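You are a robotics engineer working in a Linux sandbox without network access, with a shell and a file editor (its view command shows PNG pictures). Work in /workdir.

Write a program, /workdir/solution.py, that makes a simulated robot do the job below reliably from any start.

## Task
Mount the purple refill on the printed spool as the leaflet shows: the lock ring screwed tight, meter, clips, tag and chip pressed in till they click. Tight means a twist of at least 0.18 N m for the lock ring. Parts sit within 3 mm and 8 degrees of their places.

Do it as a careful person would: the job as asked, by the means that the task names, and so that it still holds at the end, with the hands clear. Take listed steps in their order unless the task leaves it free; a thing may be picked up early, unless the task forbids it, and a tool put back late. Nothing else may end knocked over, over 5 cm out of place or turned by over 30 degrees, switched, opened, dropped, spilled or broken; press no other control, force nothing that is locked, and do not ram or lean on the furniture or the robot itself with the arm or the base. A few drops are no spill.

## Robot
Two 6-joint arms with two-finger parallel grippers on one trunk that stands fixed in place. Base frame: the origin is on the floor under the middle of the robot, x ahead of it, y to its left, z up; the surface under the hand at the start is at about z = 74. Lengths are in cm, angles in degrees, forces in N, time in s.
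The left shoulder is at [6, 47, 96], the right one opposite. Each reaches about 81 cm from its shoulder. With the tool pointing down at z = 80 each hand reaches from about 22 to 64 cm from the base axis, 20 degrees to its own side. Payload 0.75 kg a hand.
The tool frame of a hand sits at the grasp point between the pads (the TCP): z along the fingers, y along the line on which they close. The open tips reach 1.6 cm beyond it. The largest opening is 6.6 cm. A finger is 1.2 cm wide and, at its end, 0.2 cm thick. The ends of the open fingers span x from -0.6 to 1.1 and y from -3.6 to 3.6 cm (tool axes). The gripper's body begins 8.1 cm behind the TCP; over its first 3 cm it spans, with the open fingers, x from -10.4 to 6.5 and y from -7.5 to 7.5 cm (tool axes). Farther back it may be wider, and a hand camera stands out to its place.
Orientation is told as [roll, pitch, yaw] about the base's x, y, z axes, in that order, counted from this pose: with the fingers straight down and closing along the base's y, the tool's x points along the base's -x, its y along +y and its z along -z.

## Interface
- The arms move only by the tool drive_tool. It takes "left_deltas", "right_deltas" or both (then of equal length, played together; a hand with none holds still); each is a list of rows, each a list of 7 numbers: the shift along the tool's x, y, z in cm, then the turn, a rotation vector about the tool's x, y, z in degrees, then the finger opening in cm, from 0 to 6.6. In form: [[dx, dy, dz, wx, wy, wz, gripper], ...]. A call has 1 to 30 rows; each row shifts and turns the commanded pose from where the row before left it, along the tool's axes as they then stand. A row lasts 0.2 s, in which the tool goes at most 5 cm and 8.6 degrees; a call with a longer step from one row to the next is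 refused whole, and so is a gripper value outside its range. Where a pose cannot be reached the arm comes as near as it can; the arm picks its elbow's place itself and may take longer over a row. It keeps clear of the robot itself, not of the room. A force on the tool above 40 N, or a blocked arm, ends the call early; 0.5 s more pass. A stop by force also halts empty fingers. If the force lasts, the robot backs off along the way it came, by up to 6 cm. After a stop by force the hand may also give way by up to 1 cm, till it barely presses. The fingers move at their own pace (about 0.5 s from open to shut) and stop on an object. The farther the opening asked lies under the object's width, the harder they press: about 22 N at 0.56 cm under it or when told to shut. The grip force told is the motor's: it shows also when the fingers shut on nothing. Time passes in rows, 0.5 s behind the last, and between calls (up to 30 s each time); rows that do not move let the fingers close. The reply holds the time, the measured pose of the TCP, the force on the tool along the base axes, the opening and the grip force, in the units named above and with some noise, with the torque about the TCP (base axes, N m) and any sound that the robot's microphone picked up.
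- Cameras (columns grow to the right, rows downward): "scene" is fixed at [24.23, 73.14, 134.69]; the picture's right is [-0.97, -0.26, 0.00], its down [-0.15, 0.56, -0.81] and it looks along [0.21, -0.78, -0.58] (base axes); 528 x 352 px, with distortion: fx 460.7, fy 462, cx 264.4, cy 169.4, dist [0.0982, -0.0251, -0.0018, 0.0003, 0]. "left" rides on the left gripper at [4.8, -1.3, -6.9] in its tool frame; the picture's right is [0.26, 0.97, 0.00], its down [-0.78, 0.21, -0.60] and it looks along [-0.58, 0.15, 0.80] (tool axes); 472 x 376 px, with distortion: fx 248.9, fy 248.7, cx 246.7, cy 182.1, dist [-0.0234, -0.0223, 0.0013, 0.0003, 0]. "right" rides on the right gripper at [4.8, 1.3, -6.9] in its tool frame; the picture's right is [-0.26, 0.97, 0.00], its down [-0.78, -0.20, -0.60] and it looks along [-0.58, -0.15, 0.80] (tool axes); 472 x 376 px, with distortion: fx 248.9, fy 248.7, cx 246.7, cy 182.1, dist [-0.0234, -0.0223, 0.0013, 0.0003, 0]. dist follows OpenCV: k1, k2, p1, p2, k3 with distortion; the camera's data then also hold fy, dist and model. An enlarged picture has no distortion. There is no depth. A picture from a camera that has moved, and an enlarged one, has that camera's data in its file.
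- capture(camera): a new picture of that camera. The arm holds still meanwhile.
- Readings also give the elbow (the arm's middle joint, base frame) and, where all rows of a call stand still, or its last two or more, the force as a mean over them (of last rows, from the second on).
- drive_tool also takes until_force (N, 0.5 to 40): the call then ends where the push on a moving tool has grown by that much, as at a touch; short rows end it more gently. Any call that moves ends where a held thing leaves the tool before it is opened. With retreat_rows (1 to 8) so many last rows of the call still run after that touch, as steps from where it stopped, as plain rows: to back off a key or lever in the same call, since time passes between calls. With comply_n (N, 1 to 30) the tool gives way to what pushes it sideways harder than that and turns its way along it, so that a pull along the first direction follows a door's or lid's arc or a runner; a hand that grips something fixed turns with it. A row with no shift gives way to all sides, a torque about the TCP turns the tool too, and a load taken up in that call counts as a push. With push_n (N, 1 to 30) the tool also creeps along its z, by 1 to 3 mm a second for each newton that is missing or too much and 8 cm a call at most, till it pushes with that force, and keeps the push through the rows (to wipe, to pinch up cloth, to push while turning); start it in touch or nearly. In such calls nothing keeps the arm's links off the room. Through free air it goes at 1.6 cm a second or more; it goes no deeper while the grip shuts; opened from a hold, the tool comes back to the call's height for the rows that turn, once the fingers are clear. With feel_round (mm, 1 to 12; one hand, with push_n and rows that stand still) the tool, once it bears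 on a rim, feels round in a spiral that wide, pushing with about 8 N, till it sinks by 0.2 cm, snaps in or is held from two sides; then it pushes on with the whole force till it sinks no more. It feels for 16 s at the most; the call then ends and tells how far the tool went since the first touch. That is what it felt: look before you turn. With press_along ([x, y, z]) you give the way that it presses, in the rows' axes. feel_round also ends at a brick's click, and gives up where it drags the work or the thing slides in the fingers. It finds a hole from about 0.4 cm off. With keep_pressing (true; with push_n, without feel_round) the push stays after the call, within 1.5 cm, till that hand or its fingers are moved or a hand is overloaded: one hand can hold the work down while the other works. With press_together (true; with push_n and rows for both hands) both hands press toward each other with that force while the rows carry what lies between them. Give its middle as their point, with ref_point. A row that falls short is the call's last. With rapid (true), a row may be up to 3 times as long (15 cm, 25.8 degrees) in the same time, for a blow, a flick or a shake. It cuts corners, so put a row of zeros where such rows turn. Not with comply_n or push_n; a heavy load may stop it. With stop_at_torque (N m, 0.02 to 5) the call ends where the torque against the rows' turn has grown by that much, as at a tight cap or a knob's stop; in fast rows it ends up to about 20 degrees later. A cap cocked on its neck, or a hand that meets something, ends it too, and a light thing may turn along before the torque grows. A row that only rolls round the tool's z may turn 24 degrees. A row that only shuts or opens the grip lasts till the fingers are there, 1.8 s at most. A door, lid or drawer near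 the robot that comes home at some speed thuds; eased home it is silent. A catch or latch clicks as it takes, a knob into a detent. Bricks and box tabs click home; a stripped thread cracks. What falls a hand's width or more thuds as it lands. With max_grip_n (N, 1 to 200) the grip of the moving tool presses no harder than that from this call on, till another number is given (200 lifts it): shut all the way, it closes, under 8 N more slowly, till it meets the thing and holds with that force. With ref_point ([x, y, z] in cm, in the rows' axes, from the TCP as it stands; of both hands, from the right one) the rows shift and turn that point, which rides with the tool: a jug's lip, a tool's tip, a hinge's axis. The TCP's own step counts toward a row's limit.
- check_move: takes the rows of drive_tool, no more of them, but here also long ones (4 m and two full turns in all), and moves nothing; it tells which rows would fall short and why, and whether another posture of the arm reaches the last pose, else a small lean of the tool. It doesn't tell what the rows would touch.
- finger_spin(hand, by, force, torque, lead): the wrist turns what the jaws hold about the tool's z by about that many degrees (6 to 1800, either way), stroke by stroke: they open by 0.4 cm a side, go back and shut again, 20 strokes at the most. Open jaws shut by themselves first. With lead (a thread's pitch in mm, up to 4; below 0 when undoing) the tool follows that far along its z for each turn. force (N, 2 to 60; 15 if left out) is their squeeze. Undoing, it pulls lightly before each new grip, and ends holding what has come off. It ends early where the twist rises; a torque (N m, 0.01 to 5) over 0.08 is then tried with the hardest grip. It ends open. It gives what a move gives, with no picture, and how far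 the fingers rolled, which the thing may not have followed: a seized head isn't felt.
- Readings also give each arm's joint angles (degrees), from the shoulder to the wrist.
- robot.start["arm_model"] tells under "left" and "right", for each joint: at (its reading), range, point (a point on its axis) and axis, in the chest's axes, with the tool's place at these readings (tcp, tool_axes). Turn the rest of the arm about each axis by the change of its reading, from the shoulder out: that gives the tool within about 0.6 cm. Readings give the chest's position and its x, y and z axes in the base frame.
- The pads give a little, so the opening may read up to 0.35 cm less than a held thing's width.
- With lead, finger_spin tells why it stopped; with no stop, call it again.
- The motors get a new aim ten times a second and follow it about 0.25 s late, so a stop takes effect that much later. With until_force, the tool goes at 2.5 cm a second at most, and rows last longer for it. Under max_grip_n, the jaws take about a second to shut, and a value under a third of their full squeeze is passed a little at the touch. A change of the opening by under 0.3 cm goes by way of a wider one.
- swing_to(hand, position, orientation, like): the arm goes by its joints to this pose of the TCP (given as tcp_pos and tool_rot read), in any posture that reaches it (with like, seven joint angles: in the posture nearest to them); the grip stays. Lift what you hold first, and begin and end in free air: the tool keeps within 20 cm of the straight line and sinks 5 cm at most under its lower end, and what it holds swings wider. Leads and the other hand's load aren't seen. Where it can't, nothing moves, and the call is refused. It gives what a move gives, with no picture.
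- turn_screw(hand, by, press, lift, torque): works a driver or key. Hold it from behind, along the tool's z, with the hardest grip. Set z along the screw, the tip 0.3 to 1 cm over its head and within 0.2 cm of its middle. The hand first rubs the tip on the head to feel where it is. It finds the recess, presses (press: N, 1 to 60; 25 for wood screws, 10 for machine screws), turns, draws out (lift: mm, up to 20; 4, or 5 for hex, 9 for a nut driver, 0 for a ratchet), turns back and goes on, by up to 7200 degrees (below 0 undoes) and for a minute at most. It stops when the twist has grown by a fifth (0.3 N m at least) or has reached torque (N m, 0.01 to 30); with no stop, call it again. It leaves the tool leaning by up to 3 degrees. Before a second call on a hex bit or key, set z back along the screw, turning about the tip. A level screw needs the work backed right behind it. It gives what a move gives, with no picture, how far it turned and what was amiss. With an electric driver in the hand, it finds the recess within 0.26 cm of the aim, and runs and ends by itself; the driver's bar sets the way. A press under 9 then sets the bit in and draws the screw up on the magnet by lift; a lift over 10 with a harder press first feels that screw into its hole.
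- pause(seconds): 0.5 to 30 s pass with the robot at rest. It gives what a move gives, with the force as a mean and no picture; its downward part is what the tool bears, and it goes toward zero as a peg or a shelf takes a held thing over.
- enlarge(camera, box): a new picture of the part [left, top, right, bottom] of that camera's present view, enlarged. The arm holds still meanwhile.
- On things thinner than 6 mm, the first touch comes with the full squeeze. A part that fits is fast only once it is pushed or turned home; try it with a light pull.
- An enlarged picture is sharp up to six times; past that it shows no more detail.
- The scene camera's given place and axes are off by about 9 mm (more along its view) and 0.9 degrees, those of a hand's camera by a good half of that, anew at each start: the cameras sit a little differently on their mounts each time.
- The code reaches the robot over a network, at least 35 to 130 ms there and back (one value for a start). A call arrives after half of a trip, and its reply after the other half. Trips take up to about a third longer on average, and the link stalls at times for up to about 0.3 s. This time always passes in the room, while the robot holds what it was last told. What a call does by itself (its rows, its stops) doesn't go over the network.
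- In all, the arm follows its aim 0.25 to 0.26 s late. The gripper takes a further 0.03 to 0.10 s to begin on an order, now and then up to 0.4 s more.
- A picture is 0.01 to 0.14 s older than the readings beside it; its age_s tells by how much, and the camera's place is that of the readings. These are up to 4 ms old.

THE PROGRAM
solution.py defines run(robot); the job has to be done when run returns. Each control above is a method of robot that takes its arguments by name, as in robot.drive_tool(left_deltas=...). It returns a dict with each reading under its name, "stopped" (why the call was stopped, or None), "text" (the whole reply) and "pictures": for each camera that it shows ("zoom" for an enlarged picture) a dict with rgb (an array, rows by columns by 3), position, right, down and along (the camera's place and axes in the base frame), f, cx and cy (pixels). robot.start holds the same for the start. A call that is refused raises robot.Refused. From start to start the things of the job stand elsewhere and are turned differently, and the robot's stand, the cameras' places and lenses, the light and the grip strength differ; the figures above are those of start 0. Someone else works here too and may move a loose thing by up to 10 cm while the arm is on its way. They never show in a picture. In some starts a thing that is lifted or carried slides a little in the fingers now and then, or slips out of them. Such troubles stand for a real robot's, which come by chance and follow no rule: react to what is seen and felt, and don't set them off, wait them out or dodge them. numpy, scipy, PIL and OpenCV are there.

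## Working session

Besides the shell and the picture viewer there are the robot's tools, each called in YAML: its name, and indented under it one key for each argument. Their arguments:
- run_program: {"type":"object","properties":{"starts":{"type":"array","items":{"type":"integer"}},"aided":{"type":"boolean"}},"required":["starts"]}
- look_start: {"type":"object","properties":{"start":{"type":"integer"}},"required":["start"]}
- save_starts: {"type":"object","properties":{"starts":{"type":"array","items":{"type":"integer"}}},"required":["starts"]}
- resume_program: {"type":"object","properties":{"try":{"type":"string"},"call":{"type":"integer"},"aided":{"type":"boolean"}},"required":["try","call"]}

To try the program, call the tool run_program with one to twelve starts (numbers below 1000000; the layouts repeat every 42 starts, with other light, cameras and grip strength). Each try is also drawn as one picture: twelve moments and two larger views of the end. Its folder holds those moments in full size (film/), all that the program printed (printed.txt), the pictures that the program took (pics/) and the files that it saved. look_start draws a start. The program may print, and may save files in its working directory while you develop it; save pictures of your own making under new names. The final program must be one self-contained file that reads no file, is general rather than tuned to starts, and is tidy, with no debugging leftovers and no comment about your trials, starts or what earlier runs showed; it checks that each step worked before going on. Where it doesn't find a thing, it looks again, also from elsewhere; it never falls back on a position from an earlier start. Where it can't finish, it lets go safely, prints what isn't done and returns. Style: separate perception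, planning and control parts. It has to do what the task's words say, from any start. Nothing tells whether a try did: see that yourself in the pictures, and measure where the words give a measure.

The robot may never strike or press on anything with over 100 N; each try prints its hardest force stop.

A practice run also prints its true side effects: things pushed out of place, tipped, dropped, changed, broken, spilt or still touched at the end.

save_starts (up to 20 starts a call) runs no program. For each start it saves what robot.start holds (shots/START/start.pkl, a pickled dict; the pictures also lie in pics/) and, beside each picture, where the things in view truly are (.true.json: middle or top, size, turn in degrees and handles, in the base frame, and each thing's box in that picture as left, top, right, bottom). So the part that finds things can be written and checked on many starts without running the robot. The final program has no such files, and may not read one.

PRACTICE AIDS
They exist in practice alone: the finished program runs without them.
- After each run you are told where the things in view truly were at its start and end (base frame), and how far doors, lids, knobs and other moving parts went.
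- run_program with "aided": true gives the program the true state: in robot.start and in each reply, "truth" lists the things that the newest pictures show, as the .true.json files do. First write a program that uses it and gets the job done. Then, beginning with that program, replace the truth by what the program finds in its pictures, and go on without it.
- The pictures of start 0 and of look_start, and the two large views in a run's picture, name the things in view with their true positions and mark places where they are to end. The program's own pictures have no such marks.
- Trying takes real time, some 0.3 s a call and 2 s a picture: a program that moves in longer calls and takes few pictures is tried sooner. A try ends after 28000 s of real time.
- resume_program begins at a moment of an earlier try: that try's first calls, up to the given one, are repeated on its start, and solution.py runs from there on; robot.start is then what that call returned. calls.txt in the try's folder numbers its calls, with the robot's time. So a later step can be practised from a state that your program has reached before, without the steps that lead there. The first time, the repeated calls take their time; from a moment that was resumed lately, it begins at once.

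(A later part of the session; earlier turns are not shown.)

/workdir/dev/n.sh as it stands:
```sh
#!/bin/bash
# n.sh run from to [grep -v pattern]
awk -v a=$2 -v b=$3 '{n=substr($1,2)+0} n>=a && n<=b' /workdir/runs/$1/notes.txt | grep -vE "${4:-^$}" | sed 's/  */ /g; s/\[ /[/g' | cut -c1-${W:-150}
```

```bash
cd /workdir; dev/n.sh 040_start58 0 660 'descend|lean|lower' | grep -E "flange|take|PRINT|press_in|survey" | cut -c1-200 | head -120
```

```text
#0 survey 
#4 identify flange s0.59 c1.00 (45.85 11.54 74.51 y-86.9 l1.9) T[-2.83 17.85 0.51 y-168 tilt0]
#4 identify flange s0.57 c1.00 (45.85 11.54 74.52 y93.1 l1.9) T[-2.83 17.84 0.52 y12 tilt0]
#14 identify flange s0.98 c1.00 (50.62 -9.92 73.62 y77.6 l4.0) T[1.90 -3.58 -0.38 y-3 tilt0]
#14 identify flange s0.90 c1.00 (50.62 -9.92 73.62 y-102.4 l4.0) T[1.90 -3.58 -0.38 y177 tilt0]
#19 sight_plate flange s1.00 c0.76 (48.20 -6.67 74.55 y82.2 l2.4) T[-0.48 -0.36 0.55 y1 tilt0]
#23 sight_plate flange s1.00 c0.92 (49.67 -5.07 73.78 y81.8 l0.8) T[0.97 1.22 -0.22 y1 tilt0]
#31 sight_plate flange s0.95 c0.92 (50.13 -5.52 74.06 y82.7 l0.1) T[1.43 0.77 0.06 y2 tilt0]
#35 sight_plate flange s0.91 c0.92 (50.21 -5.66 74.35 y82.0 l0.3) T[1.51 0.65 0.35 y1 tilt0]
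#41 sight_plate flange s0.96 c0.99 (49.32 -8.47 73.01 y78.3 l2.5) T[0.63 -2.14 -0.99 y-3 tilt0]
#45 sight_plate flange s0.93 c0.98 (48.92 -6.23 74.05 y81.1 l0.5) T[0.22 0.07 0.05 y0 tilt0]
#50 sight_plate flange s0.98 c0.99 (49.18 -5.75 74.02 y80.9 l0.1) T[0.48 0.55 0.02 y-0 tilt0]
#54 sight_plate flange s0.98 c0.98 (49.26 -6.23 73.81 y81.1 l0.6) T[0.55 0.08 -0.19 y0 tilt0]
#58 sight_plate flange s0.94 c0.96 (49.18 -6.19 73.96 y81.0 l0.3) T[0.48 0.12 -0.04 y0 tilt0]
#60 sight_plate flange s1.00 c0.99 (49.29 -6.20 73.95 y80.7 l0.5) T[0.59 0.10 -0.05 y-0 tilt0]
#60 PRINT Done: the calibration.
#60 survey 
#66 identify flange s0.59 c1.00 (47.95 11.57 74.07 y-87.6 l0.4) T[-0.75 17.86 0.07 y-169 tilt0]
#66 identify flange s0.55 c1.00 (47.95 11.57 74.07 y92.4 l0.4) T[-0.75 17.86 0.07 y11 tilt0]
#75 identify flange s1.00 c0.97 (48.74 -5.85 73.82 y81.2 l0.2) T[0.04 0.45 -0.18 y0 tilt0]
#75 identify flange s0.91 c0.97 (48.74 -5.85 73.81 y-98.9 l0.2) T[0.04 0.45 -0.19 y-180 tilt0]
#92 take hub left final=True w=4.45 askew=0.0 from (48.03 11.55 81.06 y-42.6 l10.0) to (37.02 14.98 81.06 y-45.0 l10.0) t=102
#113 PRINT Done: the hub.
#113 survey 
#115 take coil left final=True w=3.1 askew=0.0 from (53.83 35.00 78.76 y-15.0 l0.0) to (40.14 17.64 82.93 y-45.0 l0.1) t=130
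#126 PRINT Trouble with the coil: the coil slipped out of the fingers.
#126 survey 
#131 identify flange s0.62 c1.00 (37.08 14.85 74.04 y-90.0 l0.2) T[-11.62 21.15 0.04 y-171 tilt0]
#131 identify flange s0.55 c1.00 (37.08 14.85 74.04 y90.0 l0.2) T[-11.62 21.15 0.04 y9 tilt0]
#140 identify flange s0.99 c0.98 (48.93 -6.01 73.94 y80.9 l0.1) T[0.23 0.30 -0.06 y-0 tilt0]
#140 identify flange s0.91 c0.98 (48.93 -6.01 73.94 y-99.1 l0.1) T[0.23 0.30 -0.06 y180 tilt0]
#150 survey 
#153 take coil left final=True w=3.1 askew=0.0 from (50.62 26.89 78.76 y-29.8 l0.0) to (34.24 11.72 82.91 y-45.0 l0.0) t=169
#192 PRINT Done: the coil.
#192 STEP the flange t=225
#192 survey 
#194 take flange left final=False w=5.75 askew=0 from (48.54 -5.68 76.19 y-39.1 l33.0) to (52.25 26.43 76.19 y-120.0 l33.0) t=225
#198 locate flange s0.98 c0.99 (49.02 -6.10 74.01 y80.8 l0.0) T[0.32 0.20 0.01 y-0 tilt0]
#201 locate flange s0.95 c0.77 (49.05 -6.08 74.02 y80.8 l0.1) T[0.35 0.22 0.02 y-0 tilt0]
#206 check_hold flange s0.88 c0.68 (48.89 -5.87 74.03 y81.2 l0.2) [-0.2 0.16 0.01 0.15 -0.03 0.44] T[0.39 0.23 0.03 y0 tilt0] open 5.66
#208 check_hold flange s0.88 c0.68 (48.74 -5.68 75.20 y81.3 l0.4) [-0. -0. 0. -0.14 -0.15 -0.03] T[0.44 0.22 0.10 y-1 tilt0] open 5.66
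#212 check_hold flange s0.88 c0.68 (51.83 25.61 75.57 y-0.4 l0.3) [0.01 0.01 -0.01 0.05 -0.02 -0.01] T[0.23 0.11 0.07 y1 tilt0] open 5.66
#217 locate flange s0.95 c0.77 (51.80 26.00 74.01 y-3.6 l0.1) T[0.20 0.20 0.01 y0 tilt0]
#219 take flange left final=True w=5.75 askew=0.0 from (51.96 26.13 76.11 y41.4 l0.1) to (37.13 14.67 80.53 y-45.7 l0.2) t=259
#222 locate flange s0.98 c1.00 (51.87 26.09 73.95 y-3.5 l0.1) T[0.27 0.29 -0.05 y1 tilt0]
#225 locate flange s0.99 c0.82 (51.87 26.08 73.96 y-3.6 l0.1) T[0.27 0.28 -0.04 y0 tilt0]
#231 check_hold flange s0.96 c0.71 (51.93 25.97 74.09 y-3.7 l0.2) [-0.01 -0.03 0.13 -0.03 -0.04 -0.04] T[0.33 0.27 -0.01 y0 tilt0] open 5.59
#233 check_hold flange s0.96 c0.71 (51.72 26.04 75.59 y-3.7 l0.6) [0. 0. 0. -0.05 0.01 0.01] T[0.33 0.24 -0.01 y0 tilt1] open 5.59
#239 check_hold flange s0.91 c0.70 (36.85 14.90 82.51 y-90.9 l0.2) [-0. 0.01 -0. -0.06 -0.02 0.01] T[0.35 0.29 0.01 y0 tilt0] open 5.59
#242 check_hold flange s0.91 c0.70 (37.23 14.61 81.97 y-90.6 l0.5) [0. -0. 0. -0.01 0.02 0.01] T[0.32 0.32 0.07 y0 tilt1] open 5.59
#256 locate flange s0.90 c0.87 (37.28 14.52 78.59 y-90.2 l0.3) T[0.38 0.32 -0.01 y-0 tilt0]
#257 check_seat flange s0.99 c0.94 (37.30 14.49 78.59 y-90.3 l0.5) [0.02 -0.03 0. -0.08 0.17 -0.02] T[0.41 0.30 -0.01 y-0 tilt0]
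#257 PRINT Done: the flange.
#257 survey 
#259 take lock ring left final=True w=5.9 askew=0.0 from (30.06 2.61 75.96 y-62.5 l0.0) to (37.39 14.35 82.54 y-60.2 l0.3) t=323
#276 locate flange s0.91 c0.42 (37.23 14.50 78.62 y-90.3 l0.3) T[0.33 0.31 0.02 y-0 tilt0]
#280 follow flange s0.94 c0.37 (37.27 14.52 78.58 y-90.3 l0.3) [0.04 0.01 -0.04 0.02 0.03 -0.02] T[0.37 0.32 -0.02 y-0 tilt0]
#287 locate flange s0.96 c0.66 (37.33 14.47 78.60 y-90.3 l0.2) T[0.33 0.27 0.00 y-0 tilt0]
#288 PRINT Done: the lock ring.
#288 survey 
#312 locate flange s0.93 c0.68 (37.54 14.88 78.57 y-137.9 l0.1) T[0.35 0.28 -0.03 y0 tilt0]
#312 locate flange s0.87 c0.67 (37.55 14.89 78.57 y42.2 l0.2) T[0.35 0.29 -0.03 y-180 tilt0]
#336 locate flange s0.93 c0.68 (37.56 15.23 78.58 y110.1 l0.1) T[0.37 0.23 -0.02 y0 tilt0]
#336 locate flange s0.83 c0.69 (37.56 15.23 78.58 y-69.9 l0.1) T[0.37 0.23 -0.02 y-180 tilt0]
#360 locate flange s0.95 c0.68 (37.50 15.48 78.59 y58.9 l0.1) T[0.29 0.28 -0.01 y-0 tilt0]
#360 locate flange s0.90 c0.67 (37.50 15.48 78.59 y-121.1 l0.0) T[0.30 0.28 -0.01 y180 tilt0]
#383 locate flange s0.92 c0.71 (37.44 15.87 78.60 y-69.5 l0.1) T[0.34 0.37 -0.00 y0 tilt0]
#383 locate flange s0.87 c0.70 (37.44 15.86 78.61 y110.5 l0.1) T[0.34 0.36 0.01 y-180 tilt0]
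#408 locate flange s0.93 c0.68 (37.29 16.11 78.61 y-134.9 l0.1) T[0.29 0.31 0.01 y0 tilt0]
#408 locate flange s0.84 c0.69 (37.29 16.11 78.61 y45.1 l0.1) T[0.29 0.31 0.01 y-180 tilt0]
#426 locate flange s0.99 c0.64 (37.24 16.38 78.60 y146.4 l0.0) T[0.34 0.28 -0.00 y0 tilt0]
#426 locate flange s0.88 c0.64 (37.24 16.38 78.60 y-33.6 l0.0) T[0.34 0.28 -0.00 y-180 tilt0]
#427 PRINT Done: screwing the lock ring tight.
#427 survey 
#429 take pod left final=True w=3.7 askew=0.0 from (39.57 28.14 80.16 y-30.0 l0.0) to (37.43 16.17 82.99 y-48.4 l0.0) t=602
#448 locate flange s0.99 c0.35 (37.23 16.37 78.57 y146.5 l0.1) T[0.33 0.27 -0.03 y1 tilt0]
#451 follow flange s0.99 c0.33 (37.25 16.39 78.60 y146.6 l0.1) [0.03 0.01 0.03 0.01 -0.01 0.05] T[0.35 0.29 -0.00 y1 tilt0]
#462 locate flange s0.99 c0.62 (37.24 16.37 78.60 y146.5 l0.0) T[0.34 0.27 -0.00 y1 tilt0]
#463 PRINT Done: the pod.
#463 survey 
#465 take meter left final=True w=4.5 askew=0.0 from (30.51 26.09 76.71 y-87.8 l0.0) to (37.41 16.26 83.00 y-33.5 l0.0) t=647
#485 locate flange s0.98 c0.32 (37.28 16.32 78.69 y146.6 l0.1) T[0.38 0.22 0.09 y1 tilt0]
#488 follow flange s0.98 c0.33 (37.23 16.40 78.60 y146.5 l0.1) [-0.05 0.07 -0.09 0.01 0.04 -0.07] T[0.34 0.30 -0.00 y1 tilt0]
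#495 press_in True
#500 locate flange s0.99 c0.62 (37.25 16.38 78.57 y146.7 l0.1) T[0.35 0.27 -0.03 y-0 tilt0]
#501 PRINT Done: the meter.
#501 survey 
#503 take clip left final=True w=2.0 askew=0.0 from (33.12 33.79 76.06 y-53.3 l0.0) to (32.16 19.71 81.07 y-33.3 l0.1) t=699
#523 locate flange s0.84 c0.12 (37.17 16.40 78.50 y146.7 l0.2) T[0.27 0.30 -0.10 y-0 tilt0]
#527 follow flange s0.76 c0.08 (37.29 16.37 78.52 y146.7 l0.2) [0.12 -0.03 0.02 0.01 -0.02 -0. ] T[0.39 0.27 -0.08 y-0 tilt0]
#531 press_in True
#536 locate flange s1.00 c0.53 (37.25 16.35 78.60 y146.5 l0.1) T[0.35 0.25 -0.00 y-0 tilt0]
#537 PRINT Done: the clip.
#537 survey 
#539 take clip left final=True w=1.2 askew=0.0 from (27.37 -5.02 76.16 y-97.6 l10.0) to (42.50 12.88 81.18 y-123.5 l10.0) t=747
#560 locate flange s0.70 c0.17 (37.24 16.29 78.63 y146.4 l0.0) T[0.34 0.19 0.03 y-1 tilt0]
#563 follow flange s0.62 c0.16 (37.23 16.34 78.62 y146.4 l0.0) [-0.01 0.05 -0.01 0. 0.01 -0.04] T[0.33 0.24 0.02 y-1 tilt0]
#567 press_in True
#572 locate flange s0.99 c0.49 (37.27 16.33 78.60 y146.5 l0.0) T[0.27 0.23 -0.00 y-1 tilt0]
#573 PRINT Done: the clip.
#573 survey 
#575 take tag left final=True w=2.6 askew=0.0 from (31.94 -8.58 76.30 y-104.3 l18.0) to (39.91 20.32 81.36 y-123.5 l18.0) t=796
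#594 locate flange s0.97 c0.24 (37.24 16.32 78.62 y146.6 l0.1) T[0.24 0.22 0.02 y-0 tilt0]
#598 follow flange s1.00 c0.18 (37.24 16.33 78.60 y146.5 l0.1) [-0. 0.01 -0.02 -0.01 0.04 -0.1 ] T[0.24 0.23 -0.00 y-1 tilt0]
#603 press_in True
#608 locate flange s0.99 c0.51 (37.24 16.30 78.58 y146.8 l0.0) T[0.34 0.30 -0.02 y-0 tilt0]
#609 PRINT Done: the tag.
#609 survey 
#611 take chip left final=True w=1.4 askew=0.0 from (37.01 -6.40 76.30 y-29.2 l18.0) to (34.84 12.63 81.33 y-123.2 l18.0) t=844
#632 locate flange s1.00 c0.20 (37.16 16.30 78.63 y146.9 l0.1) T[0.26 0.30 0.03 y-0 tilt0]
#636 follow flange s1.00 c0.15 (37.18 16.27 78.60 y146.9 l0.1) [0.02 -0.03 -0.03 0.02 -0.04 -0.08] T[0.28 0.27 -0.00 y-0 tilt0]
#643 press_in False
#648 locate flange s0.68 c0.20 (36.83 16.55 78.68 y146.7 l0.2) T[0.23 0.25 0.08 y3 tilt0]
#652 follow flange s0.83 c0.15 (36.87 16.67 78.68 y145.8 l0.2) [0.05 0.12 0. -0.04 -0.03 -0.87] T[0.27 0.37 0.08 y2 tilt0]
#660 press_in False
```

```bash
cd /workdir; cat src/00_head.py src/15_constants.py src/80_job.py
```

```text
"""Mounts a filament refill on a printed spool.

The order is the leaflet's: hub, coil, flange, lock ring, desiccant pod, meter,
two clips, tag and chip. The parts are found by their colours and then placed
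exactly by fitting their edges to enlarged pictures of the hand cameras. The
two spool plates first serve as targets for calibrating both arms.
"""


# ======================================================================
# The hand and the parts, measured in their own frames. A part's origin is
# the middle of its foot; the spool's x axis points through key and slot.
# ======================================================================

WIDE_OPEN = 6.6
TIP = np.array([0.2, 0.0, 1.6])
FINGER_FACES = np.array([[0, -1, -0.09, -0.12], [0, 0, 1, 1.66], [1, 0, 0.25, 1.17], [-1, 0, 0.36, 0.95], [0, 1, 0.45, 0.95]])

# The least step in colour that counts as an edge, and the share of a shape's edges that
# a picture has to bear out to tell a part, to confirm that it is there, and to correct its pose.
EDGE_STRENGTH = 3.0
SURE, TELLING, CONFIRMING, USABLE = 0.8, 0.72, 0.6, 0.45

PLATE_RADIUS, PLATE_HEIGHT = 6.97, 0.35
HUB_HEIGHT, SHOULDER_HEIGHT = 7.1, 4.6
RING_DOWN = 1.25

FULL_SPAN = 60.58
TABLE, TRUNK_FRONT = 74.0, 14.0
NEAREST_LEAFLET, LEAFLET_SLOPE = 57.0, 0.36


# ======================================================================
# Control: looking over the table, and calibrating the arms.
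# ======================================================================

def require(things, *parts):
    for part in parts:
        if not any(thing.part is part and thing.sure for thing in things):
            raise Trouble(f"the {part.name} is nowhere to be seen")


class Scout:
    """Finds things with the cameras of both hands."""

    # x, y, height over the table, heading, tilt
    STATIONS = {"left": ((29, 10, 29, -10, -8), (42, 12, 28, -10, 12), (42, 36, 29, -10, 12), (28, 36, 30, -10, -8)),
                "right": ((29, -12, 29, 10, -8), (42, -12, 28, 10, 12))}
    DETOURS = (np.eye(4), shift(2, 6, -3) @ turn("z", 35), shift(2, -6, -3) @ turn("z", -35))
    # distance from the shoulder, swing round it, height over the table, heading
    POSTURES = ((40, 0, 30, 0), (50, -12, 18, 50), (54, 0, 16, 100), (50, 12, 18, -50), (40, 16, 20, -30),
                (30, 0, 28, 0), (40, -16, 20, 30), (46, 0, 22, -90))

    def __init__(self, hands, layout):
        self.hands, self.layout = hands, layout
        self.calibrated = False

    def overviews(self, detour):
        """Go from station to station, giving the hand and its picture at each."""
        for hand in self.hands:
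            self.clear_for(hand)
            for x, y, height, heading, tilt in self.STATIONS[hand.arm.hand]:
                hand.arm.grip = WIDE_OPEN
                station = shift(x, y, self.layout.table + height) @ detour @ tool_down(heading, tilt)
                hand.travel(drawn_in(hand.arm, station))
                yield hand, hand.arm.photograph()

    def clear_for(self, hand):
        for other in self.hands:
            if other is not hand:
                other.park()

    def survey(self, things, wanted):
        """Look over the table for those things that are in doubt; again and from elsewhere while a wanted part hides."""
        ground, with_ground = False, self.calibrated and not len(self.layout.spots)
        for faint, detour in product((False, True), self.DETOURS):
            if not Counter(wanted) - Counter(thing.part for thing in things if thing.sure):
                return
            for hand, picture in self.overviews(detour):
                ground = ground | ground_in(picture, self.layout.table)
                for thing in things:
                    self.look_for(hand, picture, thing, faint)
                if all(thing.sure for thing in things) and not with_ground:
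                    return
            if with_ground:
                self.layout.set_ground(*ground)

    def look_for(self, hand, overview, thing, faint):
        for shape in thing.shapes:
            if not thing.sure:
                thing.part = shape
                self.identify(hand, overview, thing, faint)
            if not thing.sure and thing.fallen and faint:
                self.identify_fallen(hand, overview, thing)

    def close_ups(self, hand, overview, part, foot, faint, margin):
        """The spots at which the overview shows the part's mark, each with an enlarged picture."""
        known = [thing for thing in self.layout.things if thing.sure]
        spots = spots_of(overview.behind(known), part.mark, foot, faint)
        for spot in [spot for spot in spots if not self.layout.is_on_leaflet(spot)][:3]:
            yield spot, hand.arm.photograph(spot, part.radius + margin).behind(known)

    def identify(self, hand, overview, thing, faint):
        """Look closely wherever the overview shows the thing's mark, until it is found."""
        part, foot = thing.look, self.layout.table + thing.level
        for spot, picture in self.close_ups(hand, overview, part, foot, faint, 1.5):
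            guess = upright(*spot[:2], foot, 0 if thing.place is None else yaw_of(thing.place))
            fit = self.recognise(picture, part, guess)
            if fit.support > TELLING and fit.coverage > 0.55 and self.beats_look_alike(picture, part, guess, fit):
                return self.layout.move(thing, fit.place)

    def identify_fallen(self, hand, overview, thing):
        """Look closely wherever the overview hints at a thing that lies askew or on others, until it is found."""
        part, table = thing.part, self.layout.table
        for level in (0, 3, 6):
            for spot, picture in islice(self.close_ups(hand, overview, part, table + level, True, 4), 2):
                fit = find_fallen(picture, part, spot, yaw_of(thing.place), table)
                height = fit.place[2, 3] - table
                off_table = height > (-0.5 if lean_of(fit.place) > 3 else 0.3)
                if fit.support > SURE and fit.coverage > 0.55 and off_table and shows_mark(picture, part.mark, fit.place):
                    thing.level = max(height, 0.3)
                    return self.layout.move(thing, fit.place)

    def beats_look_alike(self, picture, part, guess, fit):
        if part not in LOOK_ALIKE:
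            return True
        rival = self.recognise(picture, LOOK_ALIKE[part], guess)
        return rival.coverage > 0.4 and rival.support < fit.support - 0.08

    def recognise(self, picture, part, guess):
        foot = guess[2, 3]
        if self.calibrated:
            fit = find_upright(picture, part, guess, foot, 1.0, 180)
        else:
            fit = find_free(picture, part, guess, 1.0, 180)
        return replace(fit, place=stood_up(picture, part, fit.place, foot))

    def calibrate(self):
        """Calibrate both arms by sighting the two plates from many postures."""
        plates = [thing for thing in self.layout.spool + self.layout.loose if thing.part in (HUB, FLANGE)]
        self.survey(plates, [HUB, FLANGE])
        require(plates, HUB, FLANGE)
        calibration = Calibration([hand.arm for hand in self.hands])
        for hand in self.hands:
            self.clear_for(hand)
            for count, tool in enumerate(self.postures(hand.arm, plates)):
                hand.arm.grip = 3.0 if count % 2 else WIDE_OPEN
                hand.travel(tool)
                if count < 4:
                    self.sight_fingers(calibration, hand.arm)
                for plate in plates:
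                    self.sight_plate(calibration, hand, plate, 3 if count else 5)
                calibration.solve()
                self.layout.table = calibration.table
                for plate in calibration.landmarks:
                    plate.place = calibration.place_of(plate)
            if not calibration.is_sound(hand.arm):
                raise Trouble(f"the sightings of the {hand.arm.hand} camera do not agree")
        self.calibrated = True
        self.layout.doubt_all()

    def postures(self, arm, plates):
        middle = min((plate.place[:3, 3] for plate in plates), key=lambda p: np.linalg.norm(p - arm.chain.shoulder))
        ahead = outward(arm, middle)
        for distance, swing, height, heading in self.POSTURES:
            x, y, _ = arm.chain.shoulder + apply(turn("z", ahead + swing), [distance, 0, 0])
            tool = arm.aimed(shift(max(x, 26), y, self.layout.table + height) @ tool_down(ahead + heading), middle)
            if np.isfinite(strain(arm, tool[None]) + self.layout.crowding(arm, shift(z=-4) @ tool[None], WIDE_OPEN)):
                yield tool

    def sight_fingers(self, calibration, arm):
        mount, support = fit_mount(arm, arm.photograph(apply(arm.tool, TIP), arm.opening / 2 + 1))
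        if support > TELLING:
            calibration.add_mount(arm, mount)
            calibration.solve()

    def sight_plate(self, calibration, hand, plate, reach):
        if view_of(self.layout, hand.arm, hand.arm.tool, plate) > 0.55:
            picture = hand.picture_of(plate, reach)
            fit = find_free(picture, plate.part, plate.place, reach, 15)
            if fit.support > TELLING and fit.coverage > 0.55:
                calibration.add_sighting(picture, plate, fit.place)


# ======================================================================
# Control: the job, step by step.
# ======================================================================

class Job:
    ATTEMPTS = 6

    def __init__(self, robot):
        self.robot, self.layout = robot, Layout()
        self.arms = [Arm(robot, hand) for hand in HANDS]
        self.hands = {arm: Hand(arm, self.layout) for arm in self.arms}
        self.scout = Scout(list(self.hands.values()), self.layout)

    def steps(self):
        yield "the calibration", self.scout.calibrate, ()
        yield "the hub", self.stand_hub, ()
        for seat in SEATS:
            yield f"the {seat.part.name}", self.mount, (seat,)
            if seat.part is RING:
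                yield "screwing the lock ring tight", self.tighten, ()

    def run(self):
        steps = list(self.steps())
        while steps and self.succeeds(*steps[0]):
            print(f"Done: {steps.pop(0)[0]}.")
        self.succeeds("clearing the hands", self.clear_hands, ())
        print("Not done: " + ", ".join(name for name, _, _ in steps) + "." if steps else "The refill is mounted.")

    def succeeds(self, name, step, arguments):
        """Try a step until it works; after any trouble the hands are freed and everything is looked for anew."""
        for _ in range(self.ATTEMPTS):
            try:
                self.free_hands()
                step(*arguments)
                return True
            except (Trouble, self.robot.Refused) as trouble:
                print(f"Trouble with {name}: {trouble}.")
                self.layout.doubt_all()
        return False

    def free_hands(self):
        """Set down what a hand still holds."""
        for hand in self.hands.values():
            if hand.held in self.layout.spool[1:]:
                hand.release()
            elif hand.held:
                hand.put_down()

    def retrieve_fallen(self):
        """Look for the parts that have fallen, and stand those on the table that lie tipped, askew or on others."""
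        things = self.layout.in_sight()
        for thing in [thing for thing in things if thing.fallen]:
            thing.level = 0.0
            self.scout.survey(things, [other.part for other in things if other.part is thing.part])
            if thing.sure and thing.part in RIGHTING:
                self.shift_thing(thing, self.hand_over(thing, righting_goals(self.layout, thing), 4, 55))
                self.layout.doubt_all()
            elif thing.level:
                self.set_aside(thing)
                self.layout.doubt_all()

    def clear_hands(self):
        for arm, hand in self.hands.items():
            arm.grip = WIDE_OPEN
            hand.park()

    def survey(self, *parts):
        """Make sure of where the spool is, and look for these loose parts if they are in doubt."""
        layout, top = self.layout, self.layout.mounted(HUB, COIL, FLANGE)
        was_sure = top.sure
        self.retrieve_fallen()
        self.scout.survey(layout.in_sight(), [top.part, *parts])
        require([top], top.part)
        if not was_sure and top is not layout.hub:
            self.spool_hand().inspect_spool(180)

    def hand_for(self, arm):
        self.scout.clear_for(self.hands[arm])
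        return self.hands[arm]

    def nearest_arm(self, spot):
        return min(self.arms, key=lambda arm: np.hypot(*(spot - arm.chain.shoulder[:2])))

    def spool_hand(self):
        return self.hand_for(self.nearest_arm(self.layout.hub.middle[:2]))

    def feasible(self, thing, plan):
        """The best transfer that `plan` makes with a planner and that the robot can carry out; None if there is none."""
        for _ in range(12):
            transfer = plan(Planner(self.layout, self.arms, thing))
            if transfer is None:
                break
            arm = self.hand_for(transfer.arm).arm
            tools = transfer.tool_for(thing.place), transfer.goal @ transfer.grasp
            barred = [(arm, tool, np.inf) for tool in tools if not arm.can_reach(tool)]
            if not barred:
                return transfer
            self.layout.shunned += barred
        return None

    def shift_thing(self, thing, transfer):
        hand = self.hands[transfer.arm]
        hand.take(thing, transfer)
        hand.put_down(transfer.goal)

    def set_aside(self, thing):
        """Move a thing to a free spot, if possible to one where the hand that works on the spool can take it."""
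        worker = self.nearest_arm(self.layout.reserved[self.layout.hub])
        onward = {arm: 0 if arm is worker else 3 for arm in self.arms}
        transfer = self.feasible(thing, lambda planner: planner.relay(onward)[0])
        if transfer is None:
            raise Trouble(f"there is no way to move the {thing.part.name}")
        self.shift_thing(thing, transfer)

    def make_room(self, thing, spot):
        self.layout.reserved[thing] = spot
        for other in self.layout.in_the_way(thing, spot):
            self.set_aside(other)

    def hand_over(self, thing, goals, rise, steepest):
        """Pass a thing on until a hand can bring it to one of the goals; returns that last transfer."""
        for _ in range(4):
            transfer = self.feasible(thing, lambda planner: planner.plan(goals, rise, steepest))
            if transfer is None:
                transfer = Planner(self.layout.without_small_things(), self.arms, thing).plan(goals, rise, steepest)
                if transfer is None:
                    break
                self.make_room(thing, transfer.goal[:2, 3])
            elif transfer.final:
                return transfer
            else:
                self.shift_thing(thing, transfer)
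        raise Trouble(f"no hand can bring the {thing.part.name} to its place")

    def stand_hub(self):
        """Stand the hub where a hand can work on it from straight above."""
        layout, hub = self.layout, self.layout.hub
        self.survey(*(thing.part for thing in layout.loose))
        site = choose_site(layout, self.arms)
        if np.hypot(*(hub.place[:2, 3] - site)) > 0.1:
            self.make_room(hub, site)
            goals = [upright(*site, layout.table, yaw) for yaw in range(0, 360, 30)]
            self.shift_thing(hub, self.hand_over(hub, goals, 4, 55))

    def mount(self, seat):
        layout, base = self.layout, self.layout.mounted(seat.base)
        self.survey(seat.part)
        require(layout.loose, seat.part)
        layout.reserved = {layout.hub: layout.hub.place[:2, 3]}
        goals = [base.place @ pose_on_base for pose_on_base in seat.poses()]
        found = [thing for thing in layout.loose if thing.part is seat.part and thing.sure]
        thing = min(found, key=lambda thing: gap(thing.place, goals[0]))
        transfer = self.hand_over(thing, [shift(z=seat.end) @ goal for goal in goals], seat.entry - seat.end + 3, 26)
        hand, pose_on_base = self.hands[transfer.arm], inverse(base.place) @ shift(z=-seat.end) @ transfer.goal
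        hand.take(thing, transfer)
        try:
            hand.mount(seat, base, pose_on_base)
        except Slip:
            if seat.clicks or gap(hand.arm.tool, base.place) > PLATE_RADIUS:
                raise
        self.confirm(hand, thing, seat, base, pose_on_base)

    def confirm(self, hand, thing, seat, base, pose_on_base):
        """Count a part to the spool if it has clicked or is seen on its seat, from one side or another."""
        layout = self.layout
        if thing.part is RING:
            pose_on_base = shift(z=0.85) @ pose_on_base
        thing.place, thing.level, thing.fallen = base.place @ pose_on_base, base.level + pose_on_base[2, 3], False
        layout.loose.remove(thing)
        layout.spool.append(thing)
        for side in (0, 70, -70):
            with suppress(Trouble):
                hand.inspect_spool(side=side)
                place = hand.check_seat(thing, base.place @ pose_on_base)
                if thing.part is not FLANGE:
                    thing.place = place
                return
        if not seat.clicks:
            layout.spool.remove(thing)
            layout.loose.append(thing)
            thing.fallen = True
            raise Trouble(f"the {thing.part.name} is not on its seat")

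    def tighten(self):
        self.survey()
        ring, flange = self.layout.mounted(RING), self.layout.mounted(FLANGE)
        hand = self.spool_hand()
        for _ in range(10):
            tight = hand.turn_ring(ring)
            height = max((inverse(flange.place) @ ring.place)[2, 3], RING_DOWN)
            hand.inspect_spool(180)
            ring.place = hand.check_seat(ring, flange.place @ shift(z=height))
            ring.level = ring.place[2, 3] - self.layout.table
            if tight and (inverse(flange.place) @ ring.place)[2, 3] < RING_DOWN + 0.4:
                return
        raise Trouble("the lock ring does not get tight")


def run(robot):
    Job(robot).run()
```

```bash
cd /workdir; cat src/70_handling.py; dev/n.sh 040_start58 628 660 | cut -c1-200
```

```text
# ======================================================================
# Control: taking, carrying and fitting one part, guided by the hand's camera.
# ======================================================================

class Trouble(Exception):
    """Something did not go as planned."""


class Slip(Trouble):
    """A part fell out of the fingers."""


class Hand:
    """What one hand does with the parts."""

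    TIGHT = 0.33
    DEPTH_DOUBT = {RING: 0.5, POD: 0.9}
    # outward from the shoulder, and across
    NUDGES = ((0, 0, 0), (0, 0, 0), (-0.12, 0, 0), (0, 0.12, 0), (0, -0.12, 0), (0.12, 0, 0))

    def __init__(self, arm, layout):
        self.arm, self.layout = arm, layout
        self.held = self.grip = self.hold = self.taken_from = None

    # Moving

    def go(self, tool, pace=4.0):
        self.check(self.arm.move(tool, pace))
        if np.abs(difference(tool, self.arm.tool) * Chain.LEVER).max() > 2.5:
            raise Trouble("the hand did not get where it was sent")

    def check(self, stopped):
        """After a move: make sure that it ran to its end, and that the load is still in the fingers."""
        if self.held:
            if self.arm.squeeze < 5:
                self.arm.set_grip(0)
            self.held.place = self.arm.tool @ self.hold
            if self.arm.opening < self.grip.width - 0.6:
                thing, self.held = self.held, None
                thing.fallen = True
                raise Slip(f"the {thing.part.name} slipped out of the fingers")
        if stopped:
            raise Trouble(stopped)

    def travel(self, goal):
        """Go to a tool pose, over the things on the table."""
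        for tool in way(self.layout, self.arm, goal, self.held):
            if np.abs(difference(tool, self.arm.tool) * Chain.LEVER).max() > 0.7 or self.arm.grip > self.arm.opening + 1:
                self.go(tool, 3.0 if self.held else 4.0)

    def rise(self, height):
        self.go(drawn_in(self.arm, shift(z=height) @ self.arm.tool), 1.0)

    def park(self):
        side = np.sign(self.arm.chain.shoulder[1])
        parked = shift(28, 38 * side, self.layout.table + 26) @ tool_down(-20 * side)
        if np.linalg.norm(difference(parked, self.arm.tool)) > 3:
            self.travel(parked)

    def descend(self, goal, point, tolerance):
        """Come down to a tool pose, and bring a point of the tool to within this distance of its place."""
        arm = self.arm
        if arm.tool[2, 3] > goal[2, 3] + 0.9:
            self.go(shift(z=0.6) @ goal, 0.6)
        for _ in range(3):
            self.check(arm.settle(goal))
            if np.linalg.norm((apply(goal, point) - apply(arm.tool, point)) * [1, 1, 0.6]) < tolerance:
                break

    # Looking

    def picture_of(self, thing, margin):
        picture = self.arm.photograph(thing.middle, thing.part.radius + margin)
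        return picture.behind([other for other in self.layout.things if other is not thing])

    def locate(self, thing, reach, swing=15, least=CONFIRMING):
        """Correct a thing's place from a picture; it may be this far and this much turned from where it was."""
        picture = self.picture_of(thing, reach + 0.3)
        if lean_of(thing.place) < 3 and not (thing.fallen and thing.level):
            fit = find_upright(picture, thing.part, thing.place, self.layout.table + thing.level, reach, swing)
        else:
            fit = find_free(picture, thing.part, thing.place, reach, swing)
        if fit.support < least:
            raise Trouble(f"the {thing.part.name} is not where it was")
        self.layout.move(thing, fit.place)

    def look_at(self, thing, heading):
        tool = choose_view(self.layout, self.arm, thing, heading)
        if tool is None:
            raise Trouble(f"there is no way to look at the {thing.part.name}")
        self.travel(tool)

    def inspect_spool(self, swing=15, side=0):
        face = self.layout.mounted(HUB, FLANGE)
        self.look_at(face, outward(self.arm, face.middle) + side)
        self.locate(face, 2.0, swing)

    def follow(self, base):
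        """Correct the place of the part that the held one goes on, from what shows of it."""
        face = self.layout.mounted(HUB, FLANGE)
        for thing in {face: None, base: None}:
            fit = refine(self.picture_of(thing, 0.6), thing.part, thing.place, doubt(thing.part, 0.15, 0.05, 0.2, 0.7))
            if fit.support > USABLE and thing is face:
                self.layout.move(face, fit.place)
            elif fit.support > USABLE:
                thing.place = fit.place

    def check_hold(self):
        """Correct the held part's pose in the hand from a picture; it may have slid or swung in the fingers."""
        thing, arm = self.held, self.arm
        fit = find_held(arm.photograph(thing.middle, thing.part.radius + 1.0), thing.part, arm.tool, self.hold)
        if fit.support > USABLE:
            thing.place, self.hold = fit.place, inverse(arm.tool) @ fit.place

    def check_seat(self, thing, seat):
        """Make sure that a thing sits on its seat, a pose in the base frame; the lock ring may have any yaw."""
        picture = self.picture_of(thing, 1.5)
        within = [0.3, 0.3, self.DEPTH_DOUBT.get(thing.part, 0.3)]
        if thing.part is RING:
            seat = upright(*seat[:3, 3], yaw_of(search(picture, RING, seat, 0.6, yaw_turns(RING, 15, 3))))
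        fit = refine(picture, thing.look, seat, doubt(thing.part, 0.2, 0.3, 2, 4))
        off = to_twist(inverse(seat) @ fit.place)
        if fit.support < USABLE or (np.abs(off[:3]) > within).any() or np.degrees(np.abs(off[3:])).max() > 7:
            raise Trouble(f"the {thing.part.name} is not on its seat")
        return fit.place

    # Taking and letting go

    def grab(self, thing, transfer):
        """Come down on a thing from just over it, and shut the fingers."""
        arm, grip = self.arm, transfer.grip
        arm.grip = opening = opening_for(grip, transfer.askew)
        self.travel(transfer.tool_for(thing.place @ shift(z=thing.part.height - grip.height + 1.2)))
        self.locate(thing, 0.7)
        self.descend(transfer.tool_for(thing.place), TIP, 0.17)
        arm.set_grip(0)
        if not -0.5 < arm.opening - grip.width < 0.35:
            arm.set_grip(opening)
            raise Trouble(f"the fingers did not get hold of the {thing.part.name}")
        self.held, self.grip, self.taken_from = thing, grip, thing.place @ turn("z", transfer.askew)
        self.hold = inverse(arm.tool) @ self.taken_from
        self.hold[1, 3] = inverse(transfer.grasp)[1, 3]
        thing.place = arm.tool @ self.hold

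    def take(self, thing, transfer):
        tool = transfer.tool_for(thing.place)
        self.layout.shunned.append((self.arm, tool, 3))
        self.arm.grip = WIDE_OPEN
        self.look_at(thing, np.degrees(np.arctan2(-tool[0, 1], tool[1, 1])))
        self.locate(thing, 1.5)
        self.grab(thing, transfer)
        self.check_hold()
        self.rise(2)
        self.check_hold()

    def release(self):
        """Open the fingers, and lift them clear of the part."""
        part, grip, self.held = self.held.part, self.grip, None
        self.arm.set_grip(min(grip.width + 1.0, WIDE_OPEN))
        self.rise(part.height - grip.height + 2)

    def put_down(self, place=None):
        """Set the held part down at this place; without one, at the nearest that is free or back where it lay."""
        thing = self.held
        if place is None:
            place = choose_rest(self.layout, self.arm, thing, self.taken_from)
        self.travel(shift(z=1.6) @ place @ inverse(self.hold))
        self.check_hold()
        self.descend(shift(z=-0.05) @ place @ inverse(self.hold), self.hold[:3, 3], 0.25)
        thing.place, thing.level = place, 0.0
        self.release()
        if lean_of(place) < 3:
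            self.locate(thing, 1.0)

    # Fitting

    def off_seat(self, base, pose_on_base):
        """How far the held part is beside its pose on the base, and how far over it."""
        x, y, height = (inverse(base.place @ pose_on_base) @ self.held.place)[:3, 3]
        return np.hypot(x, y), height

    def over(self, base, pose_on_base, height):
        """The tool pose that has the held part this high over its pose on the base."""
        return base.place @ shift(z=height) @ pose_on_base @ inverse(self.hold)

    def approach(self, base, pose_on_base, height):
        """Carry the held part to this height over its seat, and make sure that the spool is still there."""
        face = self.layout.mounted(HUB, FLANGE)
        if self.held.part is COIL:
            self.travel(choose_peek(self.layout, self.arm, self.over(base, pose_on_base, height), self.held, face))
            self.locate(face, 1.5)
        self.travel(self.over(base, pose_on_base, height))
        self.check_hold()
        if self.held.part is not COIL:
            self.locate(face, 0.8, 0, least=USABLE)

    def align(self, base, pose_on_base, height):
        """Bring the held part to this height over its seat, and exactly in line with it."""
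        self.check_hold()
        self.follow(base)
        self.descend(self.over(base, pose_on_base, height), self.hold[:3, 3], 0.11)

    def lower(self, base, pose_on_base, end):
        """Lower the held part in short steps to this height, or until it is held up."""
        start = self.off_seat(base, pose_on_base)[1]
        for height in np.linspace(start, end, int(abs(start - end) / 1.1) + 2)[1:]:
            goal = self.over(base, pose_on_base, height)
            self.go(goal, 0.25)
            if self.off_seat(base, pose_on_base)[1] > height + 0.25:
                self.check(self.arm.settle(goal))
            if self.off_seat(base, pose_on_base)[1] > height + 0.35:
                break

    def has_entered(self, seat, base, pose_on_base, depth):
        beside, height = self.off_seat(base, pose_on_base)
        return beside < 0.3 and height < seat.entry - depth

    def slide_on(self, seat, base, pose_on_base):
        """Lower the held part onto or into the hub; returns whether it went down as far as it should."""
        self.lower(base, pose_on_base, seat.entry - 0.55)
        if not self.has_entered(seat, base, pose_on_base, 0.23):
            return False
        if seat.end < seat.entry - 1:
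            self.lower(base, pose_on_base, seat.end)
        return self.off_seat(base, pose_on_base)[1] < seat.end + 0.45

    def press_in(self, seat, base, pose_on_base):
        """Press the held part onto its seat harder and harder; returns whether it clicked."""
        arm, clicks = self.arm, self.arm.clicks
        self.lower(base, pose_on_base, 0)
        rest, before = arm.aim, arm.joints
        for force in (6, 11, 16, 22):
            if arm.clicks == clicks and (force < 12 or self.has_entered(seat, base, pose_on_base, 0.15)):
                self.check(arm.lean(force, rest))
        if arm.aim is not rest:
            self.check(arm.steer([(rest + arm.joints - before, 0.3)]))
        return arm.clicks > clicks

    def mount(self, seat, base, pose_on_base):
        """Put the held part on its seat and let go of it. If it catches on the rim, try again a hair to the side."""
        for nudge in self.NUDGES:
            self.approach(base, pose_on_base, seat.entry + 1.6)
            self.descend(self.over(base, pose_on_base, seat.entry + 0.7), self.hold[:3, 3], np.inf)
            aim = shift(*apply(turn("z", outward(self.arm, base.middle) - yaw_of(base.place)), nudge)) @ pose_on_base
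            self.align(base, aim, seat.entry + 0.45)
            if (self.press_in if seat.clicks else self.slide_on)(seat, base, aim):
                return self.release()
            self.go(self.over(base, pose_on_base, seat.entry + 1.6), 0.5)
        raise Trouble(f"the {seat.part.name} does not go on")

    # Screwing

    def turn_ring(self, ring):
        """Take the ring anew and screw it down as far as the wrist turns; returns whether it is tight."""
        arm, grip = self.arm, RING.grips[0]
        ring.place = upright(*ring.place[:3, 3], yaw_of(ring.place))
        heading = round(wrap(outward(arm, ring.middle) + 140 - yaw_of(ring.place)) / 30) * 30
        self.grab(ring, Transfer(arm, grip, grasp_pose(RING, grip, heading, 0) @ shift(x=TIP[0]), ring.place))
        clockwise = -np.sign(arm.chain.axes[5, 2])
        rest, push, twists = arm.aim.copy(), 4, [0, 0]
        self.check(arm.lean(push, rest))
        while min(twists[-2:]) < self.TIGHT and rest[5] * clockwise < np.radians(135):
            rest[5] += clockwise * np.radians(15 if twists[-1] > 0.12 else 30)
            self.check(arm.lean(push, rest, 3.0))
            twists.append(arm.twist)
            if 0.12 < arm.twist < self.TIGHT + 0.03:
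                push = min(push + 4, 24)
        rest[5] = arm.joints[5]
        self.check(arm.steer([(rest, 0.5)]))
        self.release()
        return min(twists[-2:]) >= self.TIGHT
#631 check_hold chip s1.00 c0.53 (34.94 12.29 81.19 y-123.2 l0.2) [0.01 0.01 -0. 0.02 -0.04 0.01] T[0.24 0.29 -0.01 y-0 tilt1] open 1.27
#632 locate flange s1.00 c0.20 (37.16 16.30 78.63 y146.9 l0.1) T[0.26 0.30 0.03 y-0 tilt0]
#634 descend [-0.02 0.07 -0.05]
#635 check_hold chip s1.00 c0.53 (34.64 12.52 80.09 y-123.2 l0.1) [0. -0. -0. -0.04 -0.04 -0.05] T[0.24 0.22 -0.01 y-0 tilt0] open 1.27
#636 follow flange s1.00 c0.15 (37.18 16.27 78.60 y146.9 l0.1) [0.02 -0.03 -0.03 0.02 -0.04 -0.08] T[0.28 0.27 -0.00 y-0 tilt0]
#637 descend [0.03 0.03 0.02]
#638 lower 0.00 -> 0.20 [0.05 -0.07 -0.21 -0.12 -0.1 ] F[0.1 -0.4 1.6]
#639 lean 6 J6 -96 Tz -0.01 z 80.98 F[2.8 -3.9 12. ]
#640 lean 11 J6 -96 Tz 0.06 z 80.96 F[-0.2 -3.6 14.5]
#641 lean 16 J6 -96 Tz 0.00 z 80.94 F[1.6 -6.8 21.4]
#642 lean 22 J6 -96 Tz 0.01 z 80.93 F[1.5 -7.9 29.6]
#643 press_in False
#647 check_hold chip s1.00 c0.54 (34.66 12.51 81.31 y-123.2 l0.2) [0. 0. 0. 0.02 -0.07 -0.04] T[0.26 0.30 0.01 y-0 tilt0] open 1.27
#648 locate flange s0.68 c0.20 (36.83 16.55 78.68 y146.7 l0.2) T[0.23 0.25 0.08 y3 tilt0]
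#650 descend [-0.05 0.1 -0. ]
#651 check_hold chip s1.00 c0.53 (34.25 12.81 80.19 y-123.7 l0.2) [-0. -0. -0. -0.04 0. -0.05] T[0.24 0.31 -0.01 y0 tilt0] open 1.27
#652 follow flange s0.83 c0.15 (36.87 16.67 78.68 y145.8 l0.2) [0.05 0.12 0. -0.04 -0.03 -0.87] T[0.27 0.37 0.08 y2 tilt0]
#654 descend [-0.07 -0.07 -0.05]
#655 lower 0.00 -> 0.12 [-0.12 -0.06 -0.06 0.15 -0.09] F[-0.5 -0.4 1.8]
#656 lean 6 J6 -97 Tz 0.06 z 81.03 F[0.1 -1.4 14.7]
#657 lean 11 J6 -97 Tz 0.09 z 81.02 F[0.7 -4.3 18.9]
#658 lean 16 J6 -97 Tz 0.08 z 81.00 F[-0.4 -4.6 25.1]
#659 lean 22 J6 -97 Tz 0.06 z 80.98 F[0.8 -9. 30.1]
#660 press_in False
```

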